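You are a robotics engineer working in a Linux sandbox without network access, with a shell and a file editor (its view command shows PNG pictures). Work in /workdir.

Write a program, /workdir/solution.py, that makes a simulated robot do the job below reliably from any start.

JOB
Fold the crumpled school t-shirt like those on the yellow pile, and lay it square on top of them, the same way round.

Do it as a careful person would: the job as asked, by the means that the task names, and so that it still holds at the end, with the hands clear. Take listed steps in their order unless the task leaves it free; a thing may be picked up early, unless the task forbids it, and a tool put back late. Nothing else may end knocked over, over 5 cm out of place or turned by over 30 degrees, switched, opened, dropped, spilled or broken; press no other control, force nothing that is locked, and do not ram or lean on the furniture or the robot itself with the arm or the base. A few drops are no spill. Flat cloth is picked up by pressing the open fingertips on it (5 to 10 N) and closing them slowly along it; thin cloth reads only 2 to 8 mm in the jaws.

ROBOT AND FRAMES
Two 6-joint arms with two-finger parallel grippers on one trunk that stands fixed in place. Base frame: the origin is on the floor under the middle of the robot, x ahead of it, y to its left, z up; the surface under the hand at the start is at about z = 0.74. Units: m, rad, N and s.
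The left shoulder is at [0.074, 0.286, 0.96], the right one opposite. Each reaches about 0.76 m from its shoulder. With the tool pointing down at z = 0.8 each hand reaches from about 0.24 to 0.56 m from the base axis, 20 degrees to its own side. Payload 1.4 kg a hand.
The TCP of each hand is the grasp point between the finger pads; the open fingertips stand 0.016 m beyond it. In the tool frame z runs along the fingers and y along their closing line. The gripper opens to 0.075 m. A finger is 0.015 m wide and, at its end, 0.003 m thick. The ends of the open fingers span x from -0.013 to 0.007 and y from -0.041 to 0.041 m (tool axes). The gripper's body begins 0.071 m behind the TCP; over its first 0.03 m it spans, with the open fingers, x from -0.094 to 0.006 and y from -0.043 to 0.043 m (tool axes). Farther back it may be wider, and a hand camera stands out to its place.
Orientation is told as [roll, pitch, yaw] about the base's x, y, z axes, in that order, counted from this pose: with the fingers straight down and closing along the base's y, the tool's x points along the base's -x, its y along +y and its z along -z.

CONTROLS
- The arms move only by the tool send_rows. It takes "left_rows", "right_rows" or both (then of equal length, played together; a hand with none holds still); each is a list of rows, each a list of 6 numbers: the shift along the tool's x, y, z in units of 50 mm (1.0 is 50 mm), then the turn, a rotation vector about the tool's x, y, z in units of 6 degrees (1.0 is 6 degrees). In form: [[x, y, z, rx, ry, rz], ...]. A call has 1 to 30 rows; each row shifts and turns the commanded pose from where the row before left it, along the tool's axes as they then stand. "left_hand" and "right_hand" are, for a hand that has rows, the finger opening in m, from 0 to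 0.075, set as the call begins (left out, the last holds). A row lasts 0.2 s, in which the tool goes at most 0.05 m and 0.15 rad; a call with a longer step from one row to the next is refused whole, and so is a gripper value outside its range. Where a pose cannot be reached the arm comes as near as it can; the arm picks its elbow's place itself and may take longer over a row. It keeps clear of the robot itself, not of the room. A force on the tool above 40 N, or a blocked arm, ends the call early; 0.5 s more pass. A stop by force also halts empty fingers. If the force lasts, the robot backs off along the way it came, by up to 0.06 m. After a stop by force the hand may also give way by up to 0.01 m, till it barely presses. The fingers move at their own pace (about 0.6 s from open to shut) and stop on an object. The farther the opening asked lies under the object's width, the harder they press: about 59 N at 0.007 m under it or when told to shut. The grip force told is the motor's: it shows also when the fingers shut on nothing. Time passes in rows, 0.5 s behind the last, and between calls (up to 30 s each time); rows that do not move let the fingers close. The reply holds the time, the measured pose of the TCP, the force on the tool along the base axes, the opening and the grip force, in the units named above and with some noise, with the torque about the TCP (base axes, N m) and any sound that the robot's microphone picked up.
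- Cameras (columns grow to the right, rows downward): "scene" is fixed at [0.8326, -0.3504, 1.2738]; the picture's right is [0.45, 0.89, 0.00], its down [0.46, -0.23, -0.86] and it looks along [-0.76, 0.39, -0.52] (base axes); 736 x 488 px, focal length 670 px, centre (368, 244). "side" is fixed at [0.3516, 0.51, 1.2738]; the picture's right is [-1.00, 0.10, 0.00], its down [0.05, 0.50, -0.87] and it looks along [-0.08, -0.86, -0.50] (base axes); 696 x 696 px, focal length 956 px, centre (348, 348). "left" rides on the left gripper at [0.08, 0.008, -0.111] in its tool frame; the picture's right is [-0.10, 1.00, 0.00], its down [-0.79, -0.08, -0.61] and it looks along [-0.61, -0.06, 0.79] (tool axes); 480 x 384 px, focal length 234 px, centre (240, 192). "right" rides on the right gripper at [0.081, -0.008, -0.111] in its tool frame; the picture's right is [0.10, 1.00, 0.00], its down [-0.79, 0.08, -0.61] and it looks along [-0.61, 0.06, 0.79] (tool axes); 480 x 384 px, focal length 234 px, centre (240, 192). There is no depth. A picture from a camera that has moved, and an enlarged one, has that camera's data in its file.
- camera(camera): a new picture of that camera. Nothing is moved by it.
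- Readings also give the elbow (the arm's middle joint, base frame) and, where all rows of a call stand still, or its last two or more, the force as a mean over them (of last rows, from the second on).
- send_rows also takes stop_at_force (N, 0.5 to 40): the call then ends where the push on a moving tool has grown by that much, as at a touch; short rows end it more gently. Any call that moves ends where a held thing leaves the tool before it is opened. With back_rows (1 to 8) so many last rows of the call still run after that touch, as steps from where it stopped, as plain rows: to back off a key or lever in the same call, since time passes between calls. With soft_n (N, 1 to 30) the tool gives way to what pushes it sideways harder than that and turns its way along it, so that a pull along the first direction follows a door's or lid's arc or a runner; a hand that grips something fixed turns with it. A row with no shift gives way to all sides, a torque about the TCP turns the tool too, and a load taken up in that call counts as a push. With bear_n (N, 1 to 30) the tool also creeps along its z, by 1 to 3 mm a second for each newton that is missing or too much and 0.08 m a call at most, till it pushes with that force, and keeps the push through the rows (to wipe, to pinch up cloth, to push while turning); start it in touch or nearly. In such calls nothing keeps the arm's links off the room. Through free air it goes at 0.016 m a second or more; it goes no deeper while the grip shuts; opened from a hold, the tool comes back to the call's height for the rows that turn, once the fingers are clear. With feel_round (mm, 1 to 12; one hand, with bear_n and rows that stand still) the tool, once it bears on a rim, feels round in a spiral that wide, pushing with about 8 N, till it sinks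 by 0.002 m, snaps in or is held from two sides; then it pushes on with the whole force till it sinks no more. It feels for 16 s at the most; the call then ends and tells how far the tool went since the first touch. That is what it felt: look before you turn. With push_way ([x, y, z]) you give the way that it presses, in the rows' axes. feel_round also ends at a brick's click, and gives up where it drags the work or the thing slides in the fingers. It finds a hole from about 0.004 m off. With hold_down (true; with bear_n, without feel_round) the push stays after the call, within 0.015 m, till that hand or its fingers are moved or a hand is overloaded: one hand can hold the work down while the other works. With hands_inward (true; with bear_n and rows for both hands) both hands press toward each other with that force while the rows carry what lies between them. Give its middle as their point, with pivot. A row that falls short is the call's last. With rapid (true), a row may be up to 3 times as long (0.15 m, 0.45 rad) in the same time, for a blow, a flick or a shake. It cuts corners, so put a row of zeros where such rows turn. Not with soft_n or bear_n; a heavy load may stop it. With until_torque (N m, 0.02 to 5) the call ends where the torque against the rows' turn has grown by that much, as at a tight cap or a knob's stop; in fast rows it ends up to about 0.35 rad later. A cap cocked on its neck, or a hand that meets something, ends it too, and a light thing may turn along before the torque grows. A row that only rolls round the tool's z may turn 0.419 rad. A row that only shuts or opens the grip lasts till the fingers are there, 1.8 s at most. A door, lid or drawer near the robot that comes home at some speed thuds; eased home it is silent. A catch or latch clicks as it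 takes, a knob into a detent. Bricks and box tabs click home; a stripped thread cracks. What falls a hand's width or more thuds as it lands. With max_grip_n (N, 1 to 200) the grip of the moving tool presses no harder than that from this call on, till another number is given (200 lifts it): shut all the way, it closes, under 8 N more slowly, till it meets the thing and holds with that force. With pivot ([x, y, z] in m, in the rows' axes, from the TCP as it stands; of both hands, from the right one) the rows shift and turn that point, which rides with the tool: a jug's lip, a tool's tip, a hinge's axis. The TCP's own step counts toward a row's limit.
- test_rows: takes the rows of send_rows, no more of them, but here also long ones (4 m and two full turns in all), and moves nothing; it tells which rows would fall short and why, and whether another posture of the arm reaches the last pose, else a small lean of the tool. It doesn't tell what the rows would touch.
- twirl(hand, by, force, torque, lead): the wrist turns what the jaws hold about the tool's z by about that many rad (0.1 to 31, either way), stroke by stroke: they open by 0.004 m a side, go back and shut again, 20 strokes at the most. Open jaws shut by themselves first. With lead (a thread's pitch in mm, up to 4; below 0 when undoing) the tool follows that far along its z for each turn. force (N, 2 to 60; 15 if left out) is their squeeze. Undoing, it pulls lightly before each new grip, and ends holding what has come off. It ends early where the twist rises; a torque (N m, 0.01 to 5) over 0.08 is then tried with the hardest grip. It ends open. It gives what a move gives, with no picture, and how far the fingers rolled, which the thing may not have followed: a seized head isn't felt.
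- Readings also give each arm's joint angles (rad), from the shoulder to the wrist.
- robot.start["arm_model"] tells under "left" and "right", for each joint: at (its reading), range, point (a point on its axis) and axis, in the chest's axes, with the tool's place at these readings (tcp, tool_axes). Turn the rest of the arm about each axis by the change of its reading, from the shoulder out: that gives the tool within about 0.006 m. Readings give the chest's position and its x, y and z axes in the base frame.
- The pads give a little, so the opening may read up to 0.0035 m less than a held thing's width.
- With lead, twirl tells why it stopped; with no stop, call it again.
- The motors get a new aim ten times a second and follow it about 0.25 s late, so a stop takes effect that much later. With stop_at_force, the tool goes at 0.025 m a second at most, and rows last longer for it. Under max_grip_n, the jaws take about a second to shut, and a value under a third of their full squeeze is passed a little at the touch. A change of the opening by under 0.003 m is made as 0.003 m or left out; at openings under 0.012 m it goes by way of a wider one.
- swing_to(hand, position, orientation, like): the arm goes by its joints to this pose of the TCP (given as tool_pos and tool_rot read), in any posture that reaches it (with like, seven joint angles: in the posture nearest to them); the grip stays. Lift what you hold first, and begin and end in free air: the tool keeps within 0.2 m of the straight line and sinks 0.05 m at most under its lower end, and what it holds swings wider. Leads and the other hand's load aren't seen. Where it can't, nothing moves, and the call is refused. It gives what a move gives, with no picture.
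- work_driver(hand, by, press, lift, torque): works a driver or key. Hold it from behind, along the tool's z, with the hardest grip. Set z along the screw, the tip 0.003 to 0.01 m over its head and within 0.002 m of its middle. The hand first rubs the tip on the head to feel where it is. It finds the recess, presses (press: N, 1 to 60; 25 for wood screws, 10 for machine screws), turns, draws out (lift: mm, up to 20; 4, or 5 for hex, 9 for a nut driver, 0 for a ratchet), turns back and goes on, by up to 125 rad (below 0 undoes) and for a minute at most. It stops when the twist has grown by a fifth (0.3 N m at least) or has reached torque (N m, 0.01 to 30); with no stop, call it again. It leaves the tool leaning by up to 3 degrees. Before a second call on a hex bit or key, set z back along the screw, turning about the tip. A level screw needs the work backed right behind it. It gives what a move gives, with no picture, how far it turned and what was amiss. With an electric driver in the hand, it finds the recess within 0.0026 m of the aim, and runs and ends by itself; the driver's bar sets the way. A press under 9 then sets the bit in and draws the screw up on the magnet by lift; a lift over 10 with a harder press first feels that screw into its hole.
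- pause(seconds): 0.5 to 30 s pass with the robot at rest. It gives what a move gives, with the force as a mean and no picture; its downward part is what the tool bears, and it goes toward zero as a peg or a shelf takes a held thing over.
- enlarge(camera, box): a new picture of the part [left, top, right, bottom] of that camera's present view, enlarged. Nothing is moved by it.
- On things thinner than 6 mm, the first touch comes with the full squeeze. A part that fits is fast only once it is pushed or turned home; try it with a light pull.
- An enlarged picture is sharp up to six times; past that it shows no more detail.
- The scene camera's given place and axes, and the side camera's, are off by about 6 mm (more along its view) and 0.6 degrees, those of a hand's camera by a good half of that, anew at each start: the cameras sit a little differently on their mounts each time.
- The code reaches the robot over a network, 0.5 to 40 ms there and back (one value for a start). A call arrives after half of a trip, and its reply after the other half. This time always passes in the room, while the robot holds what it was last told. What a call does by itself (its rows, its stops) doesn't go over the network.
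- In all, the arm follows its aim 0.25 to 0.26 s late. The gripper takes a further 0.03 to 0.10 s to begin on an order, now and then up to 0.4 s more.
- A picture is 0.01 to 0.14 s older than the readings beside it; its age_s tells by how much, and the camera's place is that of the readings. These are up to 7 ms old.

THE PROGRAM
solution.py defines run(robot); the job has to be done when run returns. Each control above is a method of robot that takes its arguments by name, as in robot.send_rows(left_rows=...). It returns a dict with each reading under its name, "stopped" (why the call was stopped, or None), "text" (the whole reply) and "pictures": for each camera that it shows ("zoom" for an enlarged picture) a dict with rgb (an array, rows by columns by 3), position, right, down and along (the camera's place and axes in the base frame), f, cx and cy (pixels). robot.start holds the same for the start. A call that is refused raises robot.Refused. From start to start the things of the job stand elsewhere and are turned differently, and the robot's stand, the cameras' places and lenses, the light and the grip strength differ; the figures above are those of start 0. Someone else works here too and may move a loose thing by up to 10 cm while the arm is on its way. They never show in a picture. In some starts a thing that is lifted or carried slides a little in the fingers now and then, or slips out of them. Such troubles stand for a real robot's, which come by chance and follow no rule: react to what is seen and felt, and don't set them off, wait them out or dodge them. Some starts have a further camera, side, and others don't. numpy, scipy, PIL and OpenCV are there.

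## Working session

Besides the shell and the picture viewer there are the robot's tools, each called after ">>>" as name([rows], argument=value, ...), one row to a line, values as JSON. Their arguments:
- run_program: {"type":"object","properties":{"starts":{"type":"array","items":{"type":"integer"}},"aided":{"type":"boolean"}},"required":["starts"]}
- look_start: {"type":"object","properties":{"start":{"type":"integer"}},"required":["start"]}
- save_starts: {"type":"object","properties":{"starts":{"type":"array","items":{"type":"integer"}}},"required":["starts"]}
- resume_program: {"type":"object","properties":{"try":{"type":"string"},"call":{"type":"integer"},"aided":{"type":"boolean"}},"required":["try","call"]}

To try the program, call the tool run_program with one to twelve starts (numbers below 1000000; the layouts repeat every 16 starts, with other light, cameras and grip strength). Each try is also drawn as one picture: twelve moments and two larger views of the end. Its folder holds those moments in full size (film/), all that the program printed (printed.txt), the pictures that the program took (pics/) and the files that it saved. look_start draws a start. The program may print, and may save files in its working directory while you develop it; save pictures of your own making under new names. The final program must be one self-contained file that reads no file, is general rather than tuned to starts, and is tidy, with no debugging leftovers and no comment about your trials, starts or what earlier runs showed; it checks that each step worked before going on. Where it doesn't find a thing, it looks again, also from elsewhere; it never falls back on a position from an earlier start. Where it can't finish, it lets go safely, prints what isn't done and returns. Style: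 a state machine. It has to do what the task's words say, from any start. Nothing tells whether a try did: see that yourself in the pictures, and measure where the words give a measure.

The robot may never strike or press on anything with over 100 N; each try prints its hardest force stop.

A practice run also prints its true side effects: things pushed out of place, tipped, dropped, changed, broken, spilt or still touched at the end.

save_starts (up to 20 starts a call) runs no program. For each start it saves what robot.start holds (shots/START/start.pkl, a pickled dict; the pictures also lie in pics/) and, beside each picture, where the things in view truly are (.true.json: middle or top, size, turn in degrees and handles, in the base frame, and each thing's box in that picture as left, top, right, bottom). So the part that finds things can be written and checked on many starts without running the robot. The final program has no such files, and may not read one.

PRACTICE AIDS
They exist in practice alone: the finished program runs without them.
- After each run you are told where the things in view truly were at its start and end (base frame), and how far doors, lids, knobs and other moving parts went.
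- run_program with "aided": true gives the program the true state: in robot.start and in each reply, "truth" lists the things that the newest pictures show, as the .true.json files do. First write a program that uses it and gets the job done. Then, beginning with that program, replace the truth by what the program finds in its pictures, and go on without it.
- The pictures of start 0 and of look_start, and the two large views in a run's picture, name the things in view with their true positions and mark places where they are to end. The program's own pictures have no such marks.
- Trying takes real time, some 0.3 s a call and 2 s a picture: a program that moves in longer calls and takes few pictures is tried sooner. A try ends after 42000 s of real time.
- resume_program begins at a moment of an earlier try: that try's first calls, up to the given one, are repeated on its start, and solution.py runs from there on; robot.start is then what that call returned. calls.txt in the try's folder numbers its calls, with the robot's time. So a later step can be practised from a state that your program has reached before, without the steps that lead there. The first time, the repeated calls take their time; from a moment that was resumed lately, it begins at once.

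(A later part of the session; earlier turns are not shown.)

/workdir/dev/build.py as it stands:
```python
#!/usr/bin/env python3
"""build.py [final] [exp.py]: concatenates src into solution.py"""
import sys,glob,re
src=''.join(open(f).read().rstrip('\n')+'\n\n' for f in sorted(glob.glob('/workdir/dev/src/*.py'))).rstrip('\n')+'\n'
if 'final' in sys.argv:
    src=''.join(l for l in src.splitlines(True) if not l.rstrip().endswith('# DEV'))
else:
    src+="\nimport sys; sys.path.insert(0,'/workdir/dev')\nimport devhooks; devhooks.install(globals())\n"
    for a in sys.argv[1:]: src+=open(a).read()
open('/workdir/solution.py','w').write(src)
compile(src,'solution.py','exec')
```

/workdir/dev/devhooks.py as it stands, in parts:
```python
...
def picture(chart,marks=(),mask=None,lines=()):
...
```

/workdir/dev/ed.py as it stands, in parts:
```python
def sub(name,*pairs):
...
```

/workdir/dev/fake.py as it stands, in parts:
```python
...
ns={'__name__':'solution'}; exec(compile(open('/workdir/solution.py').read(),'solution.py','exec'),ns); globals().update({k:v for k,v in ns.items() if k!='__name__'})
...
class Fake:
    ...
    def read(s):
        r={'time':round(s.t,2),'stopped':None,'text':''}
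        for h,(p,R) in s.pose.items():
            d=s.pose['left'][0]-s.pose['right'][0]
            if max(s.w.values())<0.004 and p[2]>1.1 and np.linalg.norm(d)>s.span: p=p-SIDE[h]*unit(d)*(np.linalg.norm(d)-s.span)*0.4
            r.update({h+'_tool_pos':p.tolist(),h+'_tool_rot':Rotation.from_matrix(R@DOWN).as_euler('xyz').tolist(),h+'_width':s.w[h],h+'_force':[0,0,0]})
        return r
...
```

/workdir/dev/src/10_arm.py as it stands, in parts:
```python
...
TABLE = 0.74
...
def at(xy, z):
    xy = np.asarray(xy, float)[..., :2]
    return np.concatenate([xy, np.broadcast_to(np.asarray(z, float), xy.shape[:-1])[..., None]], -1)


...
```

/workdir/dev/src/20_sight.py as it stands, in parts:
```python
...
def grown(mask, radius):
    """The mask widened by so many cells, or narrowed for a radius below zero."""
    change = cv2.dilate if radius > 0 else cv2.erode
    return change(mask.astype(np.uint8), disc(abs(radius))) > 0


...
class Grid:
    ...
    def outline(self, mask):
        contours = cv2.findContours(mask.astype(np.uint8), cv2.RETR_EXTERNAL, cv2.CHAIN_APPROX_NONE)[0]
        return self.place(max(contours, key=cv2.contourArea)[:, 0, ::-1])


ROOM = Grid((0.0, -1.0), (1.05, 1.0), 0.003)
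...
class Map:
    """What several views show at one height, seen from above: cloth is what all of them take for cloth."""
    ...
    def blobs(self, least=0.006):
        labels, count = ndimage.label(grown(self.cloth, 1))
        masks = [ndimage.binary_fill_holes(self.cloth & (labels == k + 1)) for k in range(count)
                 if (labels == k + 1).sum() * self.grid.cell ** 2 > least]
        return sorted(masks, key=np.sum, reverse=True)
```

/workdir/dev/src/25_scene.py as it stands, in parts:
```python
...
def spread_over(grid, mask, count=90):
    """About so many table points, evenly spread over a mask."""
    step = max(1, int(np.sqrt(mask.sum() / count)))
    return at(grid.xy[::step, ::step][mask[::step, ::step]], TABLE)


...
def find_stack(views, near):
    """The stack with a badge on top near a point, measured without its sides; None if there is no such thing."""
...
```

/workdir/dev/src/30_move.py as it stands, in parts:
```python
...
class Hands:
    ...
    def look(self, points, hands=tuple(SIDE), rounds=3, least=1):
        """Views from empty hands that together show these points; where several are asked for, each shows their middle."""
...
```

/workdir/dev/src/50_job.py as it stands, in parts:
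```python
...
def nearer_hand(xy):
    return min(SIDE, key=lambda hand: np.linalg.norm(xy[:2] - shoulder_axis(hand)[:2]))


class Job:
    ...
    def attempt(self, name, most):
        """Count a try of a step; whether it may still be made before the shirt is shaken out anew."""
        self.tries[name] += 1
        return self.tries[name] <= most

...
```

```bash
cd /workdir; cat dev/src/20_sight.py; cat dev/exp2.py dev/devhooks.py; cat dev/dryall.sh
```

```text
# ---------------------------------------------------------------- pictures and maps

# The open gripper in the left hand's picture, in focal lengths from the centre; mirrored for the right.
GRIPPER_OUTLINE = (np.array([(172, 154), (188, 164), (190, 294), (228, 292), (230, 266), (294, 262), (285, 152),
                             (301, 144), (440, 272), (424, 320), (396, 420), (98, 420), (102, 342), (50, 284)])
                   - [240, 192]) / 233.6


def disc(radius):
    size = 2 * int(round(radius)) + 1
    return cv2.getStructuringElement(cv2.MORPH_ELLIPSE, (size, size))


def grown(mask, radius):
    """The mask widened by so many cells, or narrowed for a radius below zero."""
    change = cv2.dilate if radius > 0 else cv2.erode
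    return change(mask.astype(np.uint8), disc(abs(radius))) > 0


def blur(image, sigma):
    return cv2.GaussianBlur(image.astype(np.float32), (0, 0), sigma)


class Grid:
    """Square cells over a part of the table; rows run along x and columns along y."""

    def __init__(self, low, high, cell):
        self.low, self.cell = np.array(low, float), cell
        self.shape = tuple(np.ceil((np.array(high) - self.low) / cell).astype(int))
        self.xy = self.place(np.moveaxis(np.indices(self.shape), 0, -1))

    def place(self, index):
        return self.low + np.asarray(index) * self.cell

    def index(self, xy):
        return (np.asarray(xy)[..., :2] - self.low) / self.cell

    def sample(self, layer, xy, order=1):
        return ndimage.map_coordinates(layer.astype(np.float32), np.moveaxis(self.index(xy), -1, 0), order=order)

    def fill(self, polygon):
        mask = np.zeros(self.shape, np.uint8)
        cv2.fillPoly(mask, [np.round(self.index(polygon)[:, ::-1] * 16).astype(np.int32)], 1, shift=4)
        return mask > 0

    def outline(self, mask):
        contours = cv2.findContours(mask.astype(np.uint8), cv2.RETR_EXTERNAL, cv2.CHAIN_APPROX_NONE)[0]
        return self.place(max(contours, key=cv2.contourArea)[:, 0, ::-1])


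ROOM = Grid((0.0, -1.0), (1.05, 1.0), 0.003)


def around(centre, reach, cell=0.002):
    return Grid(np.asarray(centre)[:2] - reach, np.asarray(centre)[:2] + reach, cell)


class Lens:
    """Where a hand's camera stood for a picture: as it was given, and corrected by an offset."""

    def __init__(self, arm, picture):
        self.hand, self.read = arm.hand, arm.read
        self.f, self.centre = picture['f'], np.array([picture['cx'], picture['cy']]) - 0.5
        self.given = np.array(picture['position']), np.array([picture[k] for k in ('right', 'down', 'along')])
        self.basis = error_basis(arm.hand, *arm.read)
        self.correct(self.basis @ arm.errors)

    def correct(self, offset):
        self.offset = offset
        R = turn(offset[3:])
        self.pivot = self.read[0] + offset[:3]
        self.position, self.axes = self.pivot + R @ (self.given[0] - self.read[0]), self.given[1] @ R.T

    def project(self, points):
        local = (points - self.position) @ self.axes.T
        depth = np.maximum(local[..., 2:], 1e-3)
        return self.centre + self.f * local[..., :2] / depth

    def ground(self, pixels):
        """Where pixels meet the table, and how that changes with the offset."""
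        rays = at((pixels - self.centre) / self.f, 1.0) @ self.axes
        points = self.position + rays * (TABLE - self.position[2]) / rays[:, 2:]
        slide = np.concatenate([np.broadcast_to(np.eye(2), (len(rays), 2, 2)), -(rays[:, :2] / rays[:, 2:])[..., None]], 2)
        swing = np.swapaxes(np.cross(np.eye(3), (points - self.pivot)[:, None]), 1, 2)
        return points[:, :2], np.concatenate([slide, slide @ swing], 2)


class View:
    """A hand camera's picture, with the pixels that show cloth and those that the robot hides."""

    def __init__(self, hand, picture, arms):
        self.lens, self.rgb = Lens(arms[hand], picture), np.asarray(picture['rgb'])
        self.clear = ~self._own_parts(arms[OTHER[hand]])

    def flat(self, layer, grid, z=TABLE):
        pixels = self.lens.project(at(grid.xy, z)).astype(np.float32)
        return cv2.remap(layer.astype(np.float32), pixels, None, cv2.INTER_LINEAR)

    def quality(self, grid, z=TABLE):
        """For each cell, the squared sine of the angle under which it is seen; zero where it is not."""
        rays = at(grid.xy, z) - self.lens.position
        return rays[..., 2] ** 2 / dot(rays, rays) * (self.flat(self.clear, grid, z) > 0.99)

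    def cover(self, solids):
        """The pixels that convex solids cover, each given by points."""
        lens, mask = self.lens, np.zeros(self.rgb.shape[:2], np.uint8)
        for points in solids:
            points = points[(points - lens.position) @ lens.axes[2] > 0.03]
            if len(points) > 2:
                cv2.fillConvexPoly(mask, cv2.convexHull((16 * lens.project(points)).astype(np.int32)), 1, shift=4)
        return mask > 0

    def _own_parts(self, other):
        ring = at(heading(np.linspace(0, 2 * np.pi, 12, endpoint=False)), 0.0)
        shell = np.r_[ring, np.roll(ring, 1, 1), np.roll(ring, 2, 1)] * (BALLS[:, 4, None, None] + 0.016)
        spheres = balls(other.hand, inverse(other.hand, *other.read)[0])[:, None] + shell
        solids = [spheres[GRIPPER].reshape(-1, 3), *spheres[GRIPPER.stop:]]
        solids.append(np.stack(np.meshgrid(*np.linspace(*SHELF, 12).T), -1).reshape(-1, 3))
        hidden = self.cover(solids).astype(np.uint8)
        outline = self.lens.centre + self.lens.f * GRIPPER_OUTLINE * [SIDE[self.lens.hand], 1]
        cv2.fillPoly(hidden, [outline.astype(np.int32)], 1)
        hidden[[0, -1]] = hidden[:, [0, -1]] = 1
        return hidden > 0

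    def classify(self, white):
        self.colour = (blur(self.rgb, 0.7) + 2) / white
        red, green, blue = np.moveaxis(self.colour, -1, 0)
        self.light = self.colour.mean(-1)
        self.pale = self.colour.min(-1) > 0.72 * self.colour.max(-1)
        self.cloth = (blue < 0.72 * green) & (green > 0.68 * red) & (self.light > 0.06)
        self.badge = (green > 1.1 * red) & (blue < 0.85 * green) & (self.light > 0.15)
        self.cloth |= self.badge


def table_white(views):
    """The table's colour as one camera shows it: that of the brightest pale pixels in its views."""
    pixels = np.concatenate([view.rgb[view.clear][::7] for view in views]) + 2.0
    pixels = pixels[pixels.min(1) > 0.55 * pixels.max(1)]
    light = pixels.mean(1)
    return np.median(pixels[light > 0.8 * np.percentile(light, 98)], 0).astype(np.float32)


class Grain:
    """The faint mottling of the bare table that a view shows, seen from above."""

    def __init__(self, view):
        self.lens, self.lens_then = view.lens, copy.copy(view.lens)
        bare = view.clear & ~grown(view.cloth, 5)
        bare &= grown(grown(view.pale & (view.light > 0.58), 3), -7)
        self.seen = seen = view.flat(bare, ROOM) > 0.99
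        level = view.flat(np.log(view.rgb.mean(-1) + 3), ROOM) * seen
        wide = blur(seen, 6) + 1e-6
        fine = (blur(level, 1.2) / (blur(seen, 1.2) + 1e-6) - blur(level, 6) / wide) * seen
        self.pattern = np.clip(4000 * (fine - blur(fine, 6) / wide) * seen, -120, 120).astype(np.int8)

    def pixels(self, cells):
        return self.lens_then.project(at(ROOM.place(cells), TABLE))

    def link(self, other, half=14, reach=24):
        """Pixels of both views that show the same patches of the table, or None."""
        size, edge, pairs = (2 * half, 2 * half), half + reach, []
        usable = (cv2.blur(self.seen * 1.0, size) > 0.8) & (cv2.blur(other.seen * 1.0, size) > 0.5)
        usable[:edge] = usable[-edge:] = usable[:, :edge] = usable[:, -edge:] = False
        one, two = self.pattern.astype(np.float32), other.pattern.astype(np.float32)
        for i, j in np.argwhere(usable[::half, ::half]) * half:
            patch = one[i - half:i + half, j - half:j + half]
            if (np.abs(patch) == 120).mean() > 0.03:
                continue
            score = cv2.matchTemplate(two[i - edge:i + edge, j - edge:j + edge], patch, cv2.TM_CCORR_NORMED)
            _, best, _, (u, v) = cv2.minMaxLoc(score)
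            if best > 0.55 and 0 < min(u, v) and max(u, v) < 2 * reach:
                before, after = score[[v - 1, v], [u, u - 1]], score[[v + 1, v], [u, u + 1]]
                shift = np.array([v, u]) - reach + 0.5 * (before - after) / (before + after - 2 * best - 1e-9)
                pairs.append([i, j, i + shift[0], j + shift[1]])
        if len(pairs) < 4:
            return None
        here, there = np.reshape(pairs, (-1, 2, 2)).swapaxes(0, 1).copy() - 0.5
        model, agreed = cv2.estimateAffinePartial2D(here, there, ransacReprojThreshold=2.5)
        if model is None or agreed.sum() < 4:
            return None
        return self, other, self.pixels(here[agreed[:, 0] > 0]), other.pixels(there[agreed[:, 0] > 0])


class Bundle:
    """Fits both arms' errors so that their cameras agree on the table; it keeps its first views and the latest."""

    def __init__(self, arms, views):
        self.arms, self.kept = arms, len(views)
        for _ in range(2):
            self.grains, self.links = [], []
            self.add(views, len(views), 8)

    def add(self, views, partners=5, steps=5):
        for new in map(Grain, views):
            nearest = sorted(self.grains, key=lambda old: -(old.seen & new.seen).sum())[:partners]
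            self.links += filter(None, map(new.link, nearest))
            self.grains.append(new)
        self.grains[self.kept:-14] = []
        self.links = [link for link in self.links if link[0] in self.grains and link[1] in self.grains]
        self._fit(steps)

    def _fit(self, steps):
        count, lenses = len(ERROR_SPREAD), [grain.lens for grain in self.grains]
        rows = {grain: np.arange(6 * k, 6 * k + 6) for k, grain in enumerate(self.grains)}
        basis = np.concatenate([np.kron([lens.hand == hand for hand in SIDE], lens.basis) for lens in lenses])
        spread, play = np.tile(ERROR_SPREAD, 2) ** 2, np.tile([0.0008] * 3 + [0.0035] * 3, (len(lenses), 1)) ** 2
        offsets, strays = np.concatenate([lens.offset for lens in lenses]), np.ones((len(lenses), 1))
        for step in range(steps):
            prior = np.linalg.inv(basis * spread @ basis.T + np.diag((play * strays).ravel()))
            normal, pull, agreed = prior.copy(), prior @ offsets, [np.zeros((0, 2))]
            for one, two, here, there in self.links:
                (a, slope_a), (b, slope_b) = one.lens.ground(here), two.lens.ground(there)
                miss = np.linalg.norm(a - b, axis=1)
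                weight = 1 / (1 + (miss / max(0.002, 0.02 * 0.5 ** step)) ** 2) / 0.003 ** 2
                slope, both = np.concatenate([slope_a, -slope_b], 2), np.r_[rows[one], rows[two]]
                normal[np.ix_(both, both)] += np.einsum('nia,nib->ab', slope * weight[:, None, None], slope)
                pull[both] += np.einsum('n,nia,ni->a', weight, slope, a - b)
                agreed.append(a[miss < 0.003] if np.median(miss) < 0.003 else a[:0])
            offsets = offsets - np.linalg.solve(normal, pull)
            errors = spread * (basis.T @ prior @ offsets)
            strays = np.maximum(((offsets - basis @ errors).reshape(-1, 6) ** 2 / play).mean(1, keepdims=True) / 2, 1)
            for lens, offset in zip(lenses, offsets.reshape(-1, 6)):
                lens.correct(offset)
        self.arms['left'].errors, self.arms['right'].errors = errors[:count], errors[count:]
        self.agreed = np.concatenate(agreed)


class Map:
    """What several views show at one height, seen from above: cloth is what all of them take for cloth."""

    def __init__(self, views, grid, z=TABLE + 0.004):
        self.grid, self.views = grid, views
        self.seen = np.zeros(grid.shape, bool)
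        bare, best = np.zeros(grid.shape, bool), np.zeros(grid.shape)
        self.colour, self.badge = np.zeros(grid.shape + (3,), np.float32), np.zeros(grid.shape, bool)
        for view in views:
            quality = view.quality(grid, z)
            seen = quality > 0.06
            self.seen |= seen
            bare |= seen & (view.flat(view.cloth, grid, z) < 0.5)
            better = seen & (quality > best)
            best[better] = quality[better]
            self.colour[better] = view.flat(view.colour, grid, z)[better]
            self.badge |= seen & (view.flat(view.badge, grid, z) > 0.5)
        self.cloth = grown(grown(self.seen & ~bare, -1), 1)
        self.badge &= self.cloth

    def blobs(self, least=0.006):
        labels, count = ndimage.label(grown(self.cloth, 1))
        masks = [ndimage.binary_fill_holes(self.cloth & (labels == k + 1)) for k in range(count)
                 if (labels == k + 1).sum() * self.grid.cell ** 2 > least]
        return sorted(masks, key=np.sum, reverse=True)
def run(robot): devhooks.drive(globals(),robot,setbacks=3,minutes=135)
import time, pickle, os, numpy as np, cv2
from PIL import Image
np.set_printoptions(precision=3, suppress=True, linewidth=220)
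class Link:
    """counts calls, keeps the newest truth"""
    def __init__(s, robot, n=0):
        s.boxes={}; s.robot=robot; s.start=robot.start; s.Refused=robot.Refused; s.n=n; s.truth=None; s.last=None; s.t=robot.start.get('time',0); s.t0=time.time()
    def __getattr__(s,name):
        if name.startswith('__'): raise AttributeError(name)
        f=getattr(s.robot,name)
        def g(**k):
            t=time.time(); r=f(**k); s.n+=1; s.last=r if 'left_tool_pos' in r else s.last; s.real=time.time()-t
            s.dt=r.get('time',s.t)-s.t; s.t=r.get('time',s.t)
            for x in r.get('truth') or []:
                if 'neck' in x: s.truth=x
                elif x.get('name','').startswith('folded'): s.boxes[round(x['centre'][2],2)]=x['centre'][:2]+[x['yaw']]
            return r
        return g
def log(*a):
    with open('log.txt','a') as f: print(*a,file=f)
def trace(self,*a):
    r=getattr(self,'robot',None) or self.hands.robot
    log(f'[{r.n} {r.t:.0f}s {time.time()-r.t0:.0f}]',*a)
def trace_call(self,call,reply):
    r=self.robot
    notes=[(k,v) for k,v in reply.items() if isinstance(v,str) and k!='text']
    s=' | '.join(f"{h[0]} n{len(call[h+'_rows'])} tip{self.arms[h].tip} lag{((self.arms[h].read[0]-self.arms[h].aim[0])*1000).round(0)} F{reply[h+'_force']} w{reply[h+'_width']}" for h in ('left','right') if h+'_rows' in call)
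    log(f'   {r.n} {r.t:.1f}s dt{r.dt:.1f} real{r.real:.0f}',s,[k for k in call if not k.endswith('_rows')],notes or '')
def picture(chart,marks=(),mask=None,lines=()):
    im=np.clip(chart.colour*215,0,255).astype('u1'); g=chart.grid
    im=np.ascontiguousarray(im)
    m=chart.cloth if mask is None else mask
    cs=cv2.findContours(m.astype('u1'),cv2.RETR_LIST,cv2.CHAIN_APPROX_NONE)[0]
    cv2.drawContours(im,cs,-1,(255,255,255),1)
    for L,c in lines: cv2.polylines(im,[np.round(g.index(L)[:,::-1]).astype('i4')],True,c,1)
    for p,c in marks: cv2.circle(im,tuple(int(v) for v in g.index(p)[::-1]),3,c,-1)
    return np.ascontiguousarray(im[::-1,::-1])
def keep(self,name,chart,marks=(),mask=None,lines=()):
    r=self.hands.robot; marks=[(p,(255,0,255)) for p in marks]; t=r.truth
    if t:
        marks+=[(p,c) for p,c in zip(t['own_corners']+[t['neck']],[(255,0,0),(255,90,0),(0,0,255),(0,160,255),(0,0,0)])]
        trace(self,name,'truth',t['own_corners'],t['neck'],t['lies_open'],t['top_z'],r.boxes)
    im=picture(chart,marks,mask,lines)
    cv2.putText(im,f'{os.path.basename(os.getcwd()).split("start")[-1]}:{r.n} {name}',(3,13),0,0.45,(0,255,0),1)
    Image.fromarray(im).save(f'm{r.n:04d}_{name}.png')
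    views=[w.lens.__dict__|{'rgb':w.rgb,'clear':np.packbits(w.clear),'white':self.hands[w.lens.hand].white} for w in chart.views]
    if views: pickle.dump(dict(views=views,low=chart.grid.low,shape=chart.grid.shape,cell=chart.grid.cell,truth=t),open(f'm{r.n:04d}_{name}.pkl','wb'))
def snap(self,name):
    """enlarged views of the fixed cameras round the low hands"""
    r=self.hands.robot; tips=np.array([a.tip for a in self.hands.arms.values() if a.holding] or [np.r_[self.cloth.centre,0.76]]); c3=tips.mean(0); c3[2]=(c3[2]+0.74)/2
    for c in ('scene','side'):
        try:
            p=r.camera(camera=c)['pictures'][c]; im=np.asarray(p['rgb']); d=c3-np.array(p['position']); z=d@p['along']
            u,v,h=p['cx']+p['f']*(d@p['right'])/z,p['cy']+p['f']*(d@p['down'])/z,p['f']*0.27/z
            box=[int(max(u-h,0)),int(max(v-h*0.75,0)),int(min(u+h,im.shape[1])),int(min(v+h*0.75,im.shape[0]))]
            Image.fromarray(im).crop(box).resize((640,480),Image.LANCZOS).save(f's{r.n:04d}_{name}_{c}.jpg')
        except Exception as e: log('snap',e)
def zoom(self,name,c3,half=0.17):
    r=self.hands.robot; p=r.camera(camera='scene')['pictures']['scene']; im=np.asarray(p['rgb']); d=np.array(c3)-np.array(p['position']); z=d@p['along']
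    u,v,h=p['cx']+p['f']*(d@p['right'])/z,p['cy']+p['f']*(d@p['down'])/z,p['f']*half/z
    try:
        q=r.enlarge(camera='scene',box=[int(max(u-h,0)),int(max(v-h*0.75,0)),int(min(u+h,im.shape[1])),int(min(v+h*0.75,im.shape[0]))])['pictures']['zoom']
        Image.fromarray(np.asarray(q['rgb'])).resize((640,480),Image.LANCZOS).save(f's{r.n:04d}_{name}_scene.jpg')
    except Exception as e: log('zoom',e)
def install(ns):
    ns['Job'].zoom=zoom
    ns['Job'].snap=snap
    ns['Hands'].trace=trace; ns['Hands'].trace_call=trace_call; ns['Job'].trace=trace; ns['Job'].keep=keep
import glob, traceback, zlib, io
LATE=('take_stock','second_side','roll','stage','stack','square_up')
def load(ns,f):
    class U(pickle.Unpickler):
        def find_class(s,m,n): return ns[n] if n in ns and m not in('numpy','builtins','collections') and isinstance(ns[n],type) else super().find_class(m,n)
    job,name,n,truth=U(io.BytesIO(zlib.decompress(open(f,'rb').read()))).load()
    if job.cloth:
        for v in job.cloth.chart.views+list(getattr(job,'views',[])): v.classify(job.hands[v.lens.hand].white)
    return job,name,n,truth
def drive(ns, robot, first=None, limit=90, setbacks=3, minutes=999, stop=(), prep=None, late=25):
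    """runs the state machine, pickling the job before each state; picks a pickle up again when resumed"""
    link=Link(robot); job=None
    if robot.start.get('time',0)>0.01:
        for f in sorted(glob.glob('/workdir/runs/*/state_*.key'),reverse=True):
            k=pickle.load(open(f,'rb'))
            if abs(k['time']-robot.start['time'])<0.6 and all(np.allclose(k[h],robot.start.get(h+'_tool_pos',k[h]),atol=0.002) for h in('left','right')):
                job,name,link.n,link.truth=load(ns,f[:-4]+'.z'); job.hands.robot=link; log('resumed',f,robot.start['time']); break
        if job is None: print('no state'); return
    else: job=ns['Job'](link); name='survey'
    if prep: first=prep(job) or first
    state=getattr(job,first or name); n=0; seen=[]
    while state and n<limit and not (n and state.__name__ in stop):
        used=(time.time()-link.t0)/60
        if used>minutes+(late if state.__name__ in LATE else 0): break
        n+=1; trace(job,'STATE',state.__name__); seen.append(state.__name__)
        try: dump(ns,job,state.__name__,link)
        except Exception: log(traceback.format_exc())
        try: state=state()
        except (ns['Setback'],ValueError,IndexError,TypeError) as e:
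            if not isinstance(e,ns['Setback']): log(traceback.format_exc())
            setbacks-=1; trace(job,'SETBACK',state.__name__,e); seen.append('!'); state=job.recover
            if setbacks<0: break
        except Exception:
            log(traceback.format_exc()); print(traceback.format_exc()[-300:]); break
    dump(ns,job,state.__name__ if state else 'end',link)
    if state is None:
        try: job.finish(); zoom(job,'end',np.r_[job.pile.origin,job.pile.top])
        except Exception: log(traceback.format_exc())
    trace(job,'END',state and state.__name__,job.undone); log('PATH',' '.join(x for x in seen if x!='take_stock')); print(state and state.__name__,job.undone); return job
def dump(ns,job,name,link):
    if not link.last: return
    import sys,types,copy,copyreg
    mod=ns['__name__']; old=sys.modules.get(mod); fake=types.ModuleType(mod); fake.__dict__.update(ns); sys.modules[mod]=fake
    r=job.hands.robot; job.hands.robot=None; lo=job.hands.lookouts; job.hands.lookouts={}
    class P(pickle.Pickler):
        def reducer_override(s,o):
            if type(o).__name__=='View': return (copyreg.__newobj__,(type(o),),{k:o.__dict__[k] for k in('lens','rgb','clear')})
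            if type(o).__name__=='Grid': return (ns['Grid'],(o.low,o.low+(np.array(o.shape)-0.5)*o.cell,o.cell))
            return NotImplemented
    try:
        b=io.BytesIO(); P(b).dump((job,name,link.n,link.truth)); open(f'state_{link.n:04d}_{name}.z','wb').write(zlib.compress(b.getvalue(),1))
        pickle.dump({'time':link.last['time'],**{h:link.last[h+'_tool_pos'] for h in('left','right')}},open(f'state_{link.n:04d}_{name}.key','wb'))
    finally:
        job.hands.robot=r; job.hands.lookouts=lo
        if old is None: del sys.modules[mod]
        else: sys.modules[mod]=old
#!/bin/bash
export OMP_NUM_THREADS=1 OPENBLAS_NUM_THREADS=1
echo $@ | tr ' ' '\n' | xargs -P2 -I{} sh -c 'python /workdir/dev/fake.py {} > /tmp/fake_{}.out 2>&1'
for s in $@; do echo "== $s: $(grep -c BAD /tmp/fake_$s.out) bad, $(grep -c ARMS /tmp/fake_$s.out) arms; $(tail -2 /tmp/fake_$s.out | tr '\n' ' ')"; grep -E 'SETBACK|PATH|Error' /tmp/fake_start$s/log.txt | grep -v "'scene'" | sed 's/survey take_tip start_afresh trail trail spread take_corners spread//' | cut -c1-250; done
```

```bash
cd /workdir; nproc; free -g | head -2; cat dev/fake.py; cat dev/ed.py; head -c 1500 /tmp/fake_start10/log.txt
```

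```text
2
               total        used        free      shared  buff/cache   available
Mem:               3           0           3           0           0           3
"""kinematic stand-in: python dev/fake.py START  (runs solution.py on a flat picture of the table)"""
import sys,os,pickle,shutil; sys.path.insert(0,'/workdir/dev')
import numpy as np, cv2
S=int(sys.argv[1]); d=f'/tmp/fake_start{S}'; shutil.rmtree(d,ignore_errors=True); os.makedirs(d); os.chdir(d)
ns={'__name__':'solution'}; exec(compile(open('/workdir/solution.py').read(),'solution.py','exec'),ns); globals().update({k:v for k,v in ns.items() if k!='__name__'})
PILE={0:(.355,-.465,0),1:(.355,-.715,0),2:(.305,-.415,0),3:(.305,-.715,0),9:(.305,-.115,0),4:(.715,.305,90),13:(.815,.305,90),12:(.686,-.254,45),5:(.405,-.665,0),6:(.405,-.515,0),7:(.405,-.415,0),8:(.405,-.315,0),10:(.405,-.715,0)}[S%16]
G=Grid((-0.3,-1.2),(1.3,1.2),0.003); rng=np.random.default_rng(0)
TEX=np.exp(blur(rng.normal(size=G.shape),2)*0.12)[...,None]*np.array([190,180,160])
w=heading(np.radians(PILE[2])); P=lambda a,b: np.array(PILE[:2])+np.multiply.outer(a,w)+np.multiply.outer(b,across(w))
rect=lambda a,b,c,e: P(np.array([a,a,b,b]),np.array([c,e,e,c]))
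TEX[~G.fill(rect(-.18,.52,-.27,1.13))]*=0.45; TEX[G.fill(rect(.225,.485,.795,1.055))]=(50,110,110)
REL=TABLE+0.09*ROOM.fill(rect(.215,.495,.785,1.065))+0.04*ROOM.fill(rect(-.11,.11,-.09,.09))
class Fake:
    class Refused(Exception): pass
    def __init__(s):
        s.pose={'left':(np.array([.27,.05,.98]),DOWN),'right':(np.array([.33,-.22,.98]),DOWN)}; s.w={h:.075 for h in SIDE}; s.t=0
        c=P(0.05,0.42); s.cloth=c+heading(np.linspace(0,6.2,9))*np.array([.1,.13,.08,.09,.1,.08,.1,.09,.1])[:,None]; s.corners=s.cloth[:4]; s.badge=None; s.span=0.47; s.start=s.read()
    def read(s):
        r={'time':round(s.t,2),'stopped':None,'text':''}
        for h,(p,R) in s.pose.items():
            d=s.pose['left'][0]-s.pose['right'][0]
            if max(s.w.values())<0.004 and p[2]>1.1 and np.linalg.norm(d)>s.span: p=p-SIDE[h]*unit(d)*(np.linalg.norm(d)-s.span)*0.4
            r.update({h+'_tool_pos':p.tolist(),h+'_tool_rot':Rotation.from_matrix(R@DOWN).as_euler('xyz').tolist(),h+'_width':s.w[h],h+'_force':[0,0,0]})
        return r
    def send_rows(s,**k):
        n=0; lim=3 if k.get('rapid') else 1; track={}
        for h in SIDE:
            if h+'_rows' not in k: continue
            rows=np.array(k[h+'_rows']); n=len(rows); assert n<=30; track[h]=[]
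            if h+'_hand' in k:
                if k[h+'_hand']>0 and s.w[h]<0.004: s.drop(h)
                s.w[h]=max(k[h+'_hand'],0.003)
            for row in rows:
                assert np.linalg.norm(row[:3])<=lim+1e-6 and np.linalg.norm(row[3:])*np.radians(6)<=0.15*lim+1e-6,row
                p,R=s.pose[h]; s.pose[h]=p+R@row[:3]*.05,R@turn(row[3:]*np.radians(6)); q,ins=inverse(h,*s.pose[h]); track[h].append(q)
                og=own_gap(h,q,REL)
                if ins<0 or og<-0.005: print('BAD',round(s.t,1),h,s.pose[h][0].round(3),q.round(2),round(ins,3),round(og,3))
        b=[balls(h,np.array(track.get(h,[inverse(h,*s.pose[h])[0]]))) for h in SIDE]
        if gap_between(*b).min()<0.004: print('ARMS',round(s.t,1),gap_between(*b).min().round(3))
        s.t+=0.2*n+0.5
        return s.read()
    def drop(s,h): pass
    def camera(s,camera):
        p,R=s.pose[camera]; sd=SIDE[camera]; ax=np.array([[-0.1*sd,.995,0],[-.785,-.079*sd,-.615],[-.612,-.061*sd,.789]])@R.T; c=p+R@(HAND_CAMERA+[0,.008*sd,0])
        uv=np.moveaxis(np.indices((384,480))[::-1],0,-1); rays=at((uv-[239.5,191.5])/233.6,1.0)@ax
        hit=lambda z: G.index(c+rays*((z-c[2])/np.minimum(rays[...,2:],-1e-3)))[...,::-1].astype('f4')
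        T=TEX.copy()
        if s.cloth is not None: T[G.fill(s.cloth)]=(170,140,50)
        if s.badge is not None: T[np.linalg.norm(G.xy-s.badge,axis=-1)<0.022]=(70,95,55)
        im=cv2.remap(T.astype('f4'),hit(TABLE),None,1)
        box=G.fill(rect(-.105,.105,-.087,.087)).astype('f4')
        for z in(.745,.76,.78): im[cv2.remap(box,hit(z),None,1)>.5]=(170,140,50)
        im[cv2.remap((np.linalg.norm(G.xy-P(-.035,0.),axis=-1)<.025).astype('f4'),hit(.78),None,1)>.5]=(70,95,55)
        if hasattr(s,'top'):
            im[cv2.remap(G.fill(rect(-.11+s.top,.11+s.top,-.091,.091)).astype('f4'),hit(.795),None,1)>.5]=(170,140,50)
            im[cv2.remap((np.linalg.norm(G.xy-P(-.035+s.top,0.),axis=-1)<.025).astype('f4'),hit(.795),None,1)>.5]=(70,95,55)
        r=s.read(); r['pictures']={camera:dict(rgb=im.astype('u1'),position=c,right=ax[0],down=ax[1],along=ax[2],f=233.6,cx=240,cy=192)}
        r['truth']=[dict(own_corners=at(s.corners,.74).tolist(),neck=at(s.corners[2:].mean(0),.74).tolist(),lies_open=0,top_z=0)]
        return r
f=Fake(); see=Job.see_shirt; state=dict(spreads=0,up=S<16)
def see_shirt(j,*a,**k):
    fr=sys._getframe(1); name=fr.f_code.co_name; L=fr.f_locals
    if name=='see_packet':
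        F=L['frame'].moved((0.004,0.003),0.02); f.cloth=F.place(box((-.11,.11),(-.091,.091))); f.badge=F.place((-0.035,0)); f.F=F
    if name=='trail': f.cloth=L['site'].place([(0.28,0),(0,0.07),(-0.17,0),(0,-0.07)]); f.badge=None
    if name=='lay_down':
        state['spreads']+=1
        if state['spreads']==1: f.cloth=j.site.place([(0.22,0.26),(-0.1,0.1),(0.22,-0.26)])
        else: F=Frame(j.site.place((-0.15,0)),j.site.way); f.cloth=F.place(BODY); f.badge=None
        if state['spreads']==3: state['up']=True
    if name=='lay_flat': f.cloth=j.frame.place(SHIRT); f.badge=j.frame.place((0.28,0)) if state['up'] else None
    if name=='first_side': F=L['site']; f.cloth=F.place(HALF_FOLDED*(1,-L['side'])); f.badge=F.place((0.28,0))
    if name=='second_side': F=L['frame']; f.cloth=F.place(box((0,0.425),(-0.091,0.091))); f.badge=F.place((0.28,0))
    return see(j,*a,**k)
Job.see_shirt=see_shirt
sq=Job.square_up
def square_up(j):
    f.cloth=f.badge=None; f.top=getattr(f,'top',0.03)*0.5
    return sq(j)
Job.square_up=square_up
import time; t0=time.process_time()
ns['run'](f); print('robot time',round(f.t),'cpu',round(time.process_time()-t0))
def sub(name,*pairs):
    p=[f for f in __import__('glob').glob('/workdir/dev/src/*.py') if name in f.split('/')[-1]][0] if '/' not in name else name
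    s=open(p).read()
    for a,b in zip(pairs[::2],pairs[1::2]):
        if isinstance(a,tuple):
            i=s.index(a[0]); j=s.index(a[1],i) if a[1] else len(s); s=s[:i]+b+s[j:]
        else:
            assert s.count(a)==1,(s.count(a),a); s=s.replace(a,b)
    open(p,'w').write(s)
[0 0s 0] STATE survey
   1 1.5s dt1.5 real0 l n5 tip[0.226 0.184 1.004] lag[0. 0. 0.] F[0, 0, 0] w0.075 | r n5 tip[ 0.226 -0.184  1.004] lag[0. 0. 0.] F[0, 0, 0] w0.075 ['rapid'] 
   4 3.4s dt1.9 real0 l n7 tip[0.308 0.129 0.964] lag[0. 0. 0.] F[0, 0, 0] w0.075 | r n7 tip[ 0.308 -0.129  0.964] lag[0. 0. 0.] F[0, 0, 0] w0.075 ['rapid'] 
   7 5.1s dt1.7 real0 l n6 tip[0.294 0.191 1.066] lag[0. 0. 0.] F[0, 0, 0] w0.075 | r n6 tip[ 0.294 -0.191  1.066] lag[0. 0. 0.] F[0, 0, 0] w0.075 ['rapid'] 
   10 7.0s dt1.9 real0 l n7 tip[0.474 0.224 0.934] lag[0. 0. 0.] F[0, 0, 0] w0.075 | r n7 tip[ 0.474 -0.224  0.934] lag[0. 0. 0.] F[0, 0, 0] w0.075 ['rapid'] 
   13 9.5s dt2.5 real0 l n10 tip[0.464 0.447 0.887] lag[0. 0. 0.] F[0, 0, 0] w0.075 | r n10 tip[ 0.464 -0.447  0.887] lag[0. 0. 0.] F[0, 0, 0] w0.075 ['rapid'] 
   16 11.0s dt1.5 real0 l n5 tip[0.315 0.514 0.964] lag[0. 0. 0.] F[0, 0, 0] w0.075 | r n5 tip[ 0.315 -0.514  0.964] lag[0. 0. 0.] F[0, 0, 0] w0.075 ['rapid'] 
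   19 12.3s dt1.3 real0 l n4 tip[0.243 0.428 1.004] lag[0. 0. 0.] F[0, 0, 0] w0.075 | r n4 tip[ 0.243 -0.428  1.004] lag[0. 0. 0.] F[0, 0, 0] w0.075 ['rapid'] 
   22 16.0s dt3.7 real0 l n16 tip[0.341 0.122 1.166] lag[0. 0. 0.] F[0, 0, 0] w0.075 | r n16 tip[ 0.354 -0.3    1.137] lag[0. 0. 0.] F[0, 0, 0] w0.075 ['rapid', 'left_hand', 'right_hand'] 
   25 17.9s dt1.9 real0 l n7 tip[ 0.4   -0.045  1.082] lag[0. 0. 0.] F[0, 0, 0] w0.075 | r n7 tip[ 0.576 -0.186  1.169] lag[0. 0. 0.] F[0, 0, 0] w0.075 ['rapid', 'left_hand', 
```

```bash
cd /workdir; cat > /tmp/t10.py <<'E'
import sys; sys.argv=['x','10']
src=open('/workdir/dev/fake.py').read().split("import time; t0")[0]
exec(src)
import devhooks
fp=ns['find_pile']
def spy(views,table):
    chart=Map(views,ROOM,TABLE+0.02); chart.cloth&=table
    for blob in chart.blobs(0.015):
        c=ROOM.xy[blob].mean(0); st=find_stack(views,at(c,TABLE+0.04)); print(c,blob.sum()*9e-6,st and (st.origin,st.fullness,st.length,st.width,st.top))
    im=devhooks.picture(chart,lines=[(ROOM.outline(table),(255,0,0))]); cv2.imwrite('/tmp/v.png',im[...,::-1])
    r=fp(views,table)
    if len(views)>14: raise SystemExit
    return r
ns['find_pile']=spy
ns['run'](f)
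E
python /tmp/t10.py 2>&1 | tail
```

```text
[ 0.419 -0.727] 0.046395 None
[ 0.454 -0.282] 0.017613 None
[ 0.41  -0.726] 0.045315 None
[ 0.454 -0.282] 0.017505 None
```

View /tmp/v.png

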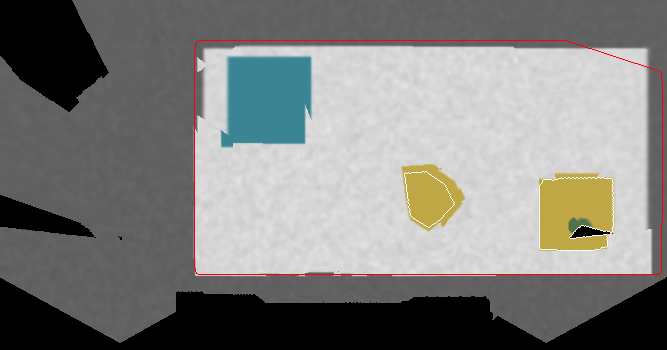

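```bash
cd /workdir; cat > /tmp/e.py <<'E'
import sys; sys.path.insert(0,'/workdir/dev')
from ed import sub
sub('50_job',"""        if self.pile is None:
            self.pile = find_pile(views + hands.look(spread_over(ROOM, self.table), least=6), self.table)
        if self.pile is None:
""","""        for blob in cloth_patches(views, self.table):
            if self.pile is None:
                points = spread_over(ROOM, grown(blob, 15))
                self.pile = find_pile(views + hands.look(points, [nearer_hand(points.mean(0))], least=3), self.table)
        if self.pile is None:
""","""        if self.room is None:
            return self.survey
""","""        if self.room is None:
            return self.survey if self.attempt('survey', 2) else None
""")
sub('25_scene',('def find_pile','    return max((stack'),'''def cloth_patches(views, table):
    chart = Map(views, ROOM, TABLE + 0.02)
    chart.cloth &= table
    return chart.blobs(0.015)


def find_pile(views, table):
    """The fullest rectangle with a badge on top among the patches of cloth."""
    stacks = [find_stack(views, at(ROOM.xy[blob].mean(0), TABLE + 0.04)) for blob in cloth_patches(views, table)]
''')
E
python /tmp/e.py; python dev/build.py dev/exp2.py; cat dev/rollmap.py; cat dev/replay.py; for s in 0 2 7 8 15; do grep -E "\] (first|roll|tuck|lay site|shove|stack) " runs/026*start$s/log.txt | grep -v truth | cut -c1-260; echo; done
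```

```text
__name__='x'
exec(open('/workdir/dev/off.py').read())
class R: start={h+k:v for h in SIDE for k,v in (('_tool_pos',[0.3,0.3*SIDE[h],0.98]),('_tool_rot',[0,0,0]),('_width',0.075))}
H=Hands(R); J=Job.__new__(Job); J.hands=H
for ang in (0,30,50,65,80):
    print('angle',ang,' (rows x, cols y from +0.3 to -0.3) crease centre; cost/gap mm')
    for x in (0.35,0.42,0.5,0.57):
        row=''
        for y in np.arange(0.3,-0.31,-0.1):
            g,c,side=J.middle_crease(Frame((x,y),heading(np.radians(ang))),0,0.076)
            if g is None: row+='     -     '; continue
            gap=gap_between(*(balls(h,H[h].solve(at(g[h][0],TABLE),g[h][1])[0]) for h in SIDE)); row+=f' {c:5.1f}/{gap*1000:3.0f} '
        print(x,'\t',row)
"""replay.py state.z ... : runs one state kinematically, printing bad rows"""
import sys,os; A=[os.path.abspath(a) for a in sys.argv[1:]]; sys.path.insert(0,'/workdir/dev'); os.makedirs('/tmp/rp',exist_ok=True); os.chdir('/tmp/rp')
ns={'__name__':'solution'}; exec(compile(open('/workdir/solution.py').read(),'solution.py','exec'),ns); globals().update({k:v for k,v in ns.items() if k!='__name__'})
import devhooks,time,traceback
class Stop(Exception): pass
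class Kin:
    class Refused(Exception): pass
    def __init__(s,job): s.job=job; s.pose={h:job.hands[h].aim for h in SIDE}; s.w={h:job.hands[h].width for h in SIDE}; s.start={}; s.t=0
    def send_rows(s,**k):
        track={h:[inverse(h,*s.pose[h])] for h in SIDE}
        for h in SIDE:
            if h+'_hand' in k: s.w[h]=max(k[h+'_hand'],0.003)
            if h+'_rows' in k: track[h]=[]
            for row in np.array(k.get(h+'_rows',[])):
                p,R=s.pose[h]; s.pose[h]=p+R@row[:3]*.05,R@turn(row[3:]*np.radians(6)); track[h].append(inverse(h,*s.pose[h]))
        q={h:np.array([t[0] for t in track[h]]) for h in SIDE}
        print('  n',max(map(len,q.values())),'gap',gap_between(*(balls(h,q[h]) for h in SIDE)).min().round(3),*[f"{h[0]} in {min(t[1] for t in track[h]):.2f} own {own_gap(h,q[h],s.job.hands[h].relief).min():.3f} {s.pose[h][0].round(2)}" for h in SIDE if h+'_rows' in k])
        r={'time':0,'stopped':None,'text':''}
        for h,(p,R) in s.pose.items(): r.update({h+'_tool_pos':p.tolist(),h+'_tool_rot':Rotation.from_matrix(R@DOWN).as_euler('xyz').tolist(),h+'_width':s.w[h],h+'_force':[0,0,0]})
        return r
    def camera(s,**k): raise Stop
Job.keep=lambda *a,**k:None; devhooks.log=lambda *a: print('   ',*a) if not str(a[0]).startswith('   ') else None
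for f in A:
    job,name,n,truth=devhooks.load(ns,f); print(f.split('runs/')[-1]); t=time.time()
    for h in SIDE:
        if not hasattr(job.hands[h],'relief'): job.hands[h].relief=np.full(ROOM.shape,TABLE)
    job.hands.robot=devhooks.Link(Kin(job)); state=getattr(job,name)
    try:
        for k in range(int(os.environ.get('N',2))): state=state(); print('  ->',state.__name__)
    except Stop: pass
    except Setback as e: print('  SETBACK',e)
    print('  cpu',round(time.time()-t,1))
[68 107s 2080] lay site [ 0.255 -0.055] [0.985 0.174] 0.11
[75 122s 2367] first [(np.float64(7.3), 1, array([ 0.42 , -0.145]), 100), (np.float64(12.3), 1, array([ 0.51 , -0.205]), 120), (np.float64(10.2), 1, array([0.27, 0.11]), -20), (np.float64(17.1), 1, array([0.66, 0.05]), -160), (np.float64(11.8), -1, array([0.42
[86 151s 2755] tuck 0.27 [('right', array([ 0.511, -0.106]), array([1.724, 0.   , 0.   ])), ('left', array([0.436, 0.237]), array([-1.418,  0.   ,  0.   ]))]
[97 174s 3148] roll 1.18 [('left', array([0.301, 0.036]), array([-2.941,  0.257,  0.052])), ('right', array([0.465, 0.069]), array([0.201, 0.428, 0.087]))]
[114 203s 3598] shove right 0.1 [1.309 0.    0.   ] [-0.454  0.471 -0.23 ] [ 0.4   -0.043  0.74 ] [ 0.601 -0.466  0.74 ] [ 0.601 -0.466]
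[123 221s 3921] stack right 0.08 [-1.484  0.     0.   ] [ 0.502 -0.464] [ 0.251 -0.467]
[137 243s 4242] shove right 0.0 [-0.524  0.     0.   ] [-0.44  0.    0.  ] [ 0.347 -0.467  0.777] [ 0.367 -0.464  0.777] [ 0.367 -0.464]

[65 109s 2137] lay site [ 0.255 -0.055] [0.985 0.174] 0.11
[90 160s 3007] lay site [ 0.645 -0.025] [-0.94   0.342] 0.04
[97 175s 3242] first [(np.float64(6.3), 1, array([ 0.42 , -0.145]), 100), (np.float64(6.5), 1, array([ 0.45, -0.19]), 110)]
[108 199s 3662] tuck 0.29 [('right', array([ 0.482, -0.105]), array([1.745, 0.   , 0.   ])), ('left', array([0.425, 0.24 ]), array([-1.397,  0.   ,  0.   ]))]
[119 217s 3933] roll 5.72 [('left', array([0.29 , 0.037]), array([-2.976,  0.086,  0.014])), ('right', array([0.435, 0.061]), array([-0.358,  0.245, -0.092]))]
[149 262s 4414] shove right 0.03 [1.309 0.    0.   ] [-0.515  0.228 -0.129] [ 0.37  -0.031  0.74 ] [ 0.546 -0.419  0.74 ] [ 0.546 -0.419]
[158 279s 4726] shove right 0.07 [-0.     0.262  0.   ] [-0.305  0.25  -0.079] [ 0.54  -0.406  0.74 ] [ 0.541 -0.419  0.74 ] [ 0.541 -0.419]
[167 292s 4885] shove right 0.06 [1.047 0.    0.   ] [0.82 0.   0.  ] [ 0.542 -0.41   0.74 ] [ 0.538 -0.418  0.74 ] [ 0.538 -0.418]
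[176 304s 5049] stack right 0.08 [-1.484  0.     0.   ] [ 0.441 -0.423] [ 0.205 -0.417]
[190 329s 5344] shove right 0.0 [-0.524  0.     0.   ] [-0.482  0.     0.   ] [ 0.294 -0.422  0.776] [ 0.307 -0.408  0.776] [ 0.307 -0.408]

[66 113s 2374] lay site [ 0.255 -0.055] [0.985 0.174] 0.11
[76 131s 2648] first [(np.float64(11.5), 1, array([ 0.51 , -0.205]), 120), (np.float64(6.6), 1, array([ 0.36 , -0.115]), 80), (np.float64(6.9), 1, array([0.27, 0.11]), -20), (np.float64(15.7), 1, array([0.66, 0.05]), -160), (np.float64(8.7), -1, array([ 0.27 ,
[90 170s 3204] tuck 0.28 [('right', array([ 0.436, -0.102]), array([1.4, 0. , 0. ])), ('left', array([0.508, 0.24 ]), array([1.4, 0. , 0. ]))]
[101 194s 3620] roll 2.18 [('left', array([0.462, 0.065]), array([-0.489,  0.308, -0.164])), ('right', array([0.313, 0.099]), array([ 2.915,  0.34 , -0.079]))]
[121 235s 4252] shove right 0.16 [1.047 0.131 0.227] [-0.279  0.503 -0.144] [ 0.367 -0.013  0.74 ] [ 0.647 -0.417  0.74 ] [ 0.647 -0.417]
[130 253s 4533] stack right 0.15 [-1.658  0.     0.   ] [ 0.544 -0.401] [ 0.304 -0.415]
[144 274s 4802] shove right 0.0 [-0.262  0.     0.   ] [-0.283  0.     0.   ] [ 0.4   -0.411  0.774] [ 0.421 -0.413  0.774] [ 0.421 -0.413]

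[68 107s 2081] lay site [ 0.255 -0.055] [0.985 0.174] 0.12
[78 128s 2412] first [(np.float64(5.9), 1, array([ 0.36 , -0.115]), 80), (np.float64(6.3), 1, array([ 0.33, -0.1 ]), 70), (np.float64(10.3), 1, array([0.27 , 0.125]), -20), (np.float64(17.1), 1, array([0.66, 0.05]), -160), (np.float64(14.4), -1, array([ 0.27 ,
[89 157s 2759] tuck 0.28 [('right', array([ 0.438, -0.096]), array([1.433, 0.   , 0.   ])), ('left', array([0.499, 0.249]), array([-1.709,  0.   ,  0.   ]))]
[100 175s 3041] roll 2.13 [('left', array([0.449, 0.065]), array([0.131, 0.346, 0.046])), ('right', array([0.303, 0.084]), array([ 3.011,  0.26 , -0.034]))]
[118 210s 3435] shove right 0.28 [1.571 0.    0.524] [0.157 0.517 0.082] [ 0.346 -0.021  0.74 ] [ 0.655 -0.313  0.74 ] [ 0.655 -0.313]
[127 228s 3790] stack right 0.18 [-1.457  0.     0.   ] [ 0.557 -0.323] [ 0.3   -0.318]

[65 105s 2140] lay site [ 0.255 -0.055] [0.985 0.174] 0.11
[75 122s 2435] first [(np.float64(7.5), 1, array([ 0.42 , -0.145]), 100), (np.float64(10.3), 1, array([ 0.45, -0.19]), 110), (np.float64(10.3), 1, array([0.27, 0.11]), -20), (np.float64(17.4), 1, array([0.66, 0.05]), -160), (np.float64(8.7), -1, array([ 0.27 ,
[86 152s 2849] tuck 0.31 [('right', array([ 0.498, -0.1  ]), array([1.758, 0.   , 0.   ])), ('left', array([0.429, 0.243]), array([-1.384,  0.   ,  0.   ]))]
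[97 170s 3135] roll 1.2 [('left', array([0.296, 0.035]), array([-2.932,  0.256,  0.054])), ('right', array([0.456, 0.069]), array([0.209, 0.427, 0.091]))]
[114 207s 3730] shove right 0.03 [1.309 0.    0.   ] [-0.515  0.228 -0.129] [ 0.396 -0.052  0.74 ] [ 0.552 -0.423  0.74 ] [ 0.552 -0.423]
[123 223s 4032] stack right 0.08 [-1.501  0.     0.   ] [ 0.457 -0.423] [ 0.202 -0.415]
[137 248s 4395] shove right 0.0 [-0.524  0.     0.   ] [-0.272  0.     0.   ] [ 0.303 -0.434  0.774] [ 0.296 -0.411  0.774] [ 0.296 -0.411]
[148 265s 4598] shove right 0.0 [-0.524  0.     0.   ] [-0.314  0.     0.   ] [ 0.303 -0.431  0.774] [ 0.296 -0.412  0.774] [ 0.296 -0.412]
[159 282s 4817] shove right 0.0 [-0.524  0.     0.   ] [-0.356  0.     0.   ] [ 0.304 -0.428  0.774] [ 0.296 -0.412  0.774] [ 0.296 -0.412]
[170 299s 4991] shove right 0.0 [-0.524  0.     0.   ] [-0.377  0.     0.   ] [ 0.305 -0.425  0.774] [ 0.296 -0.413  0.774] [ 0.296 -0.413]
```

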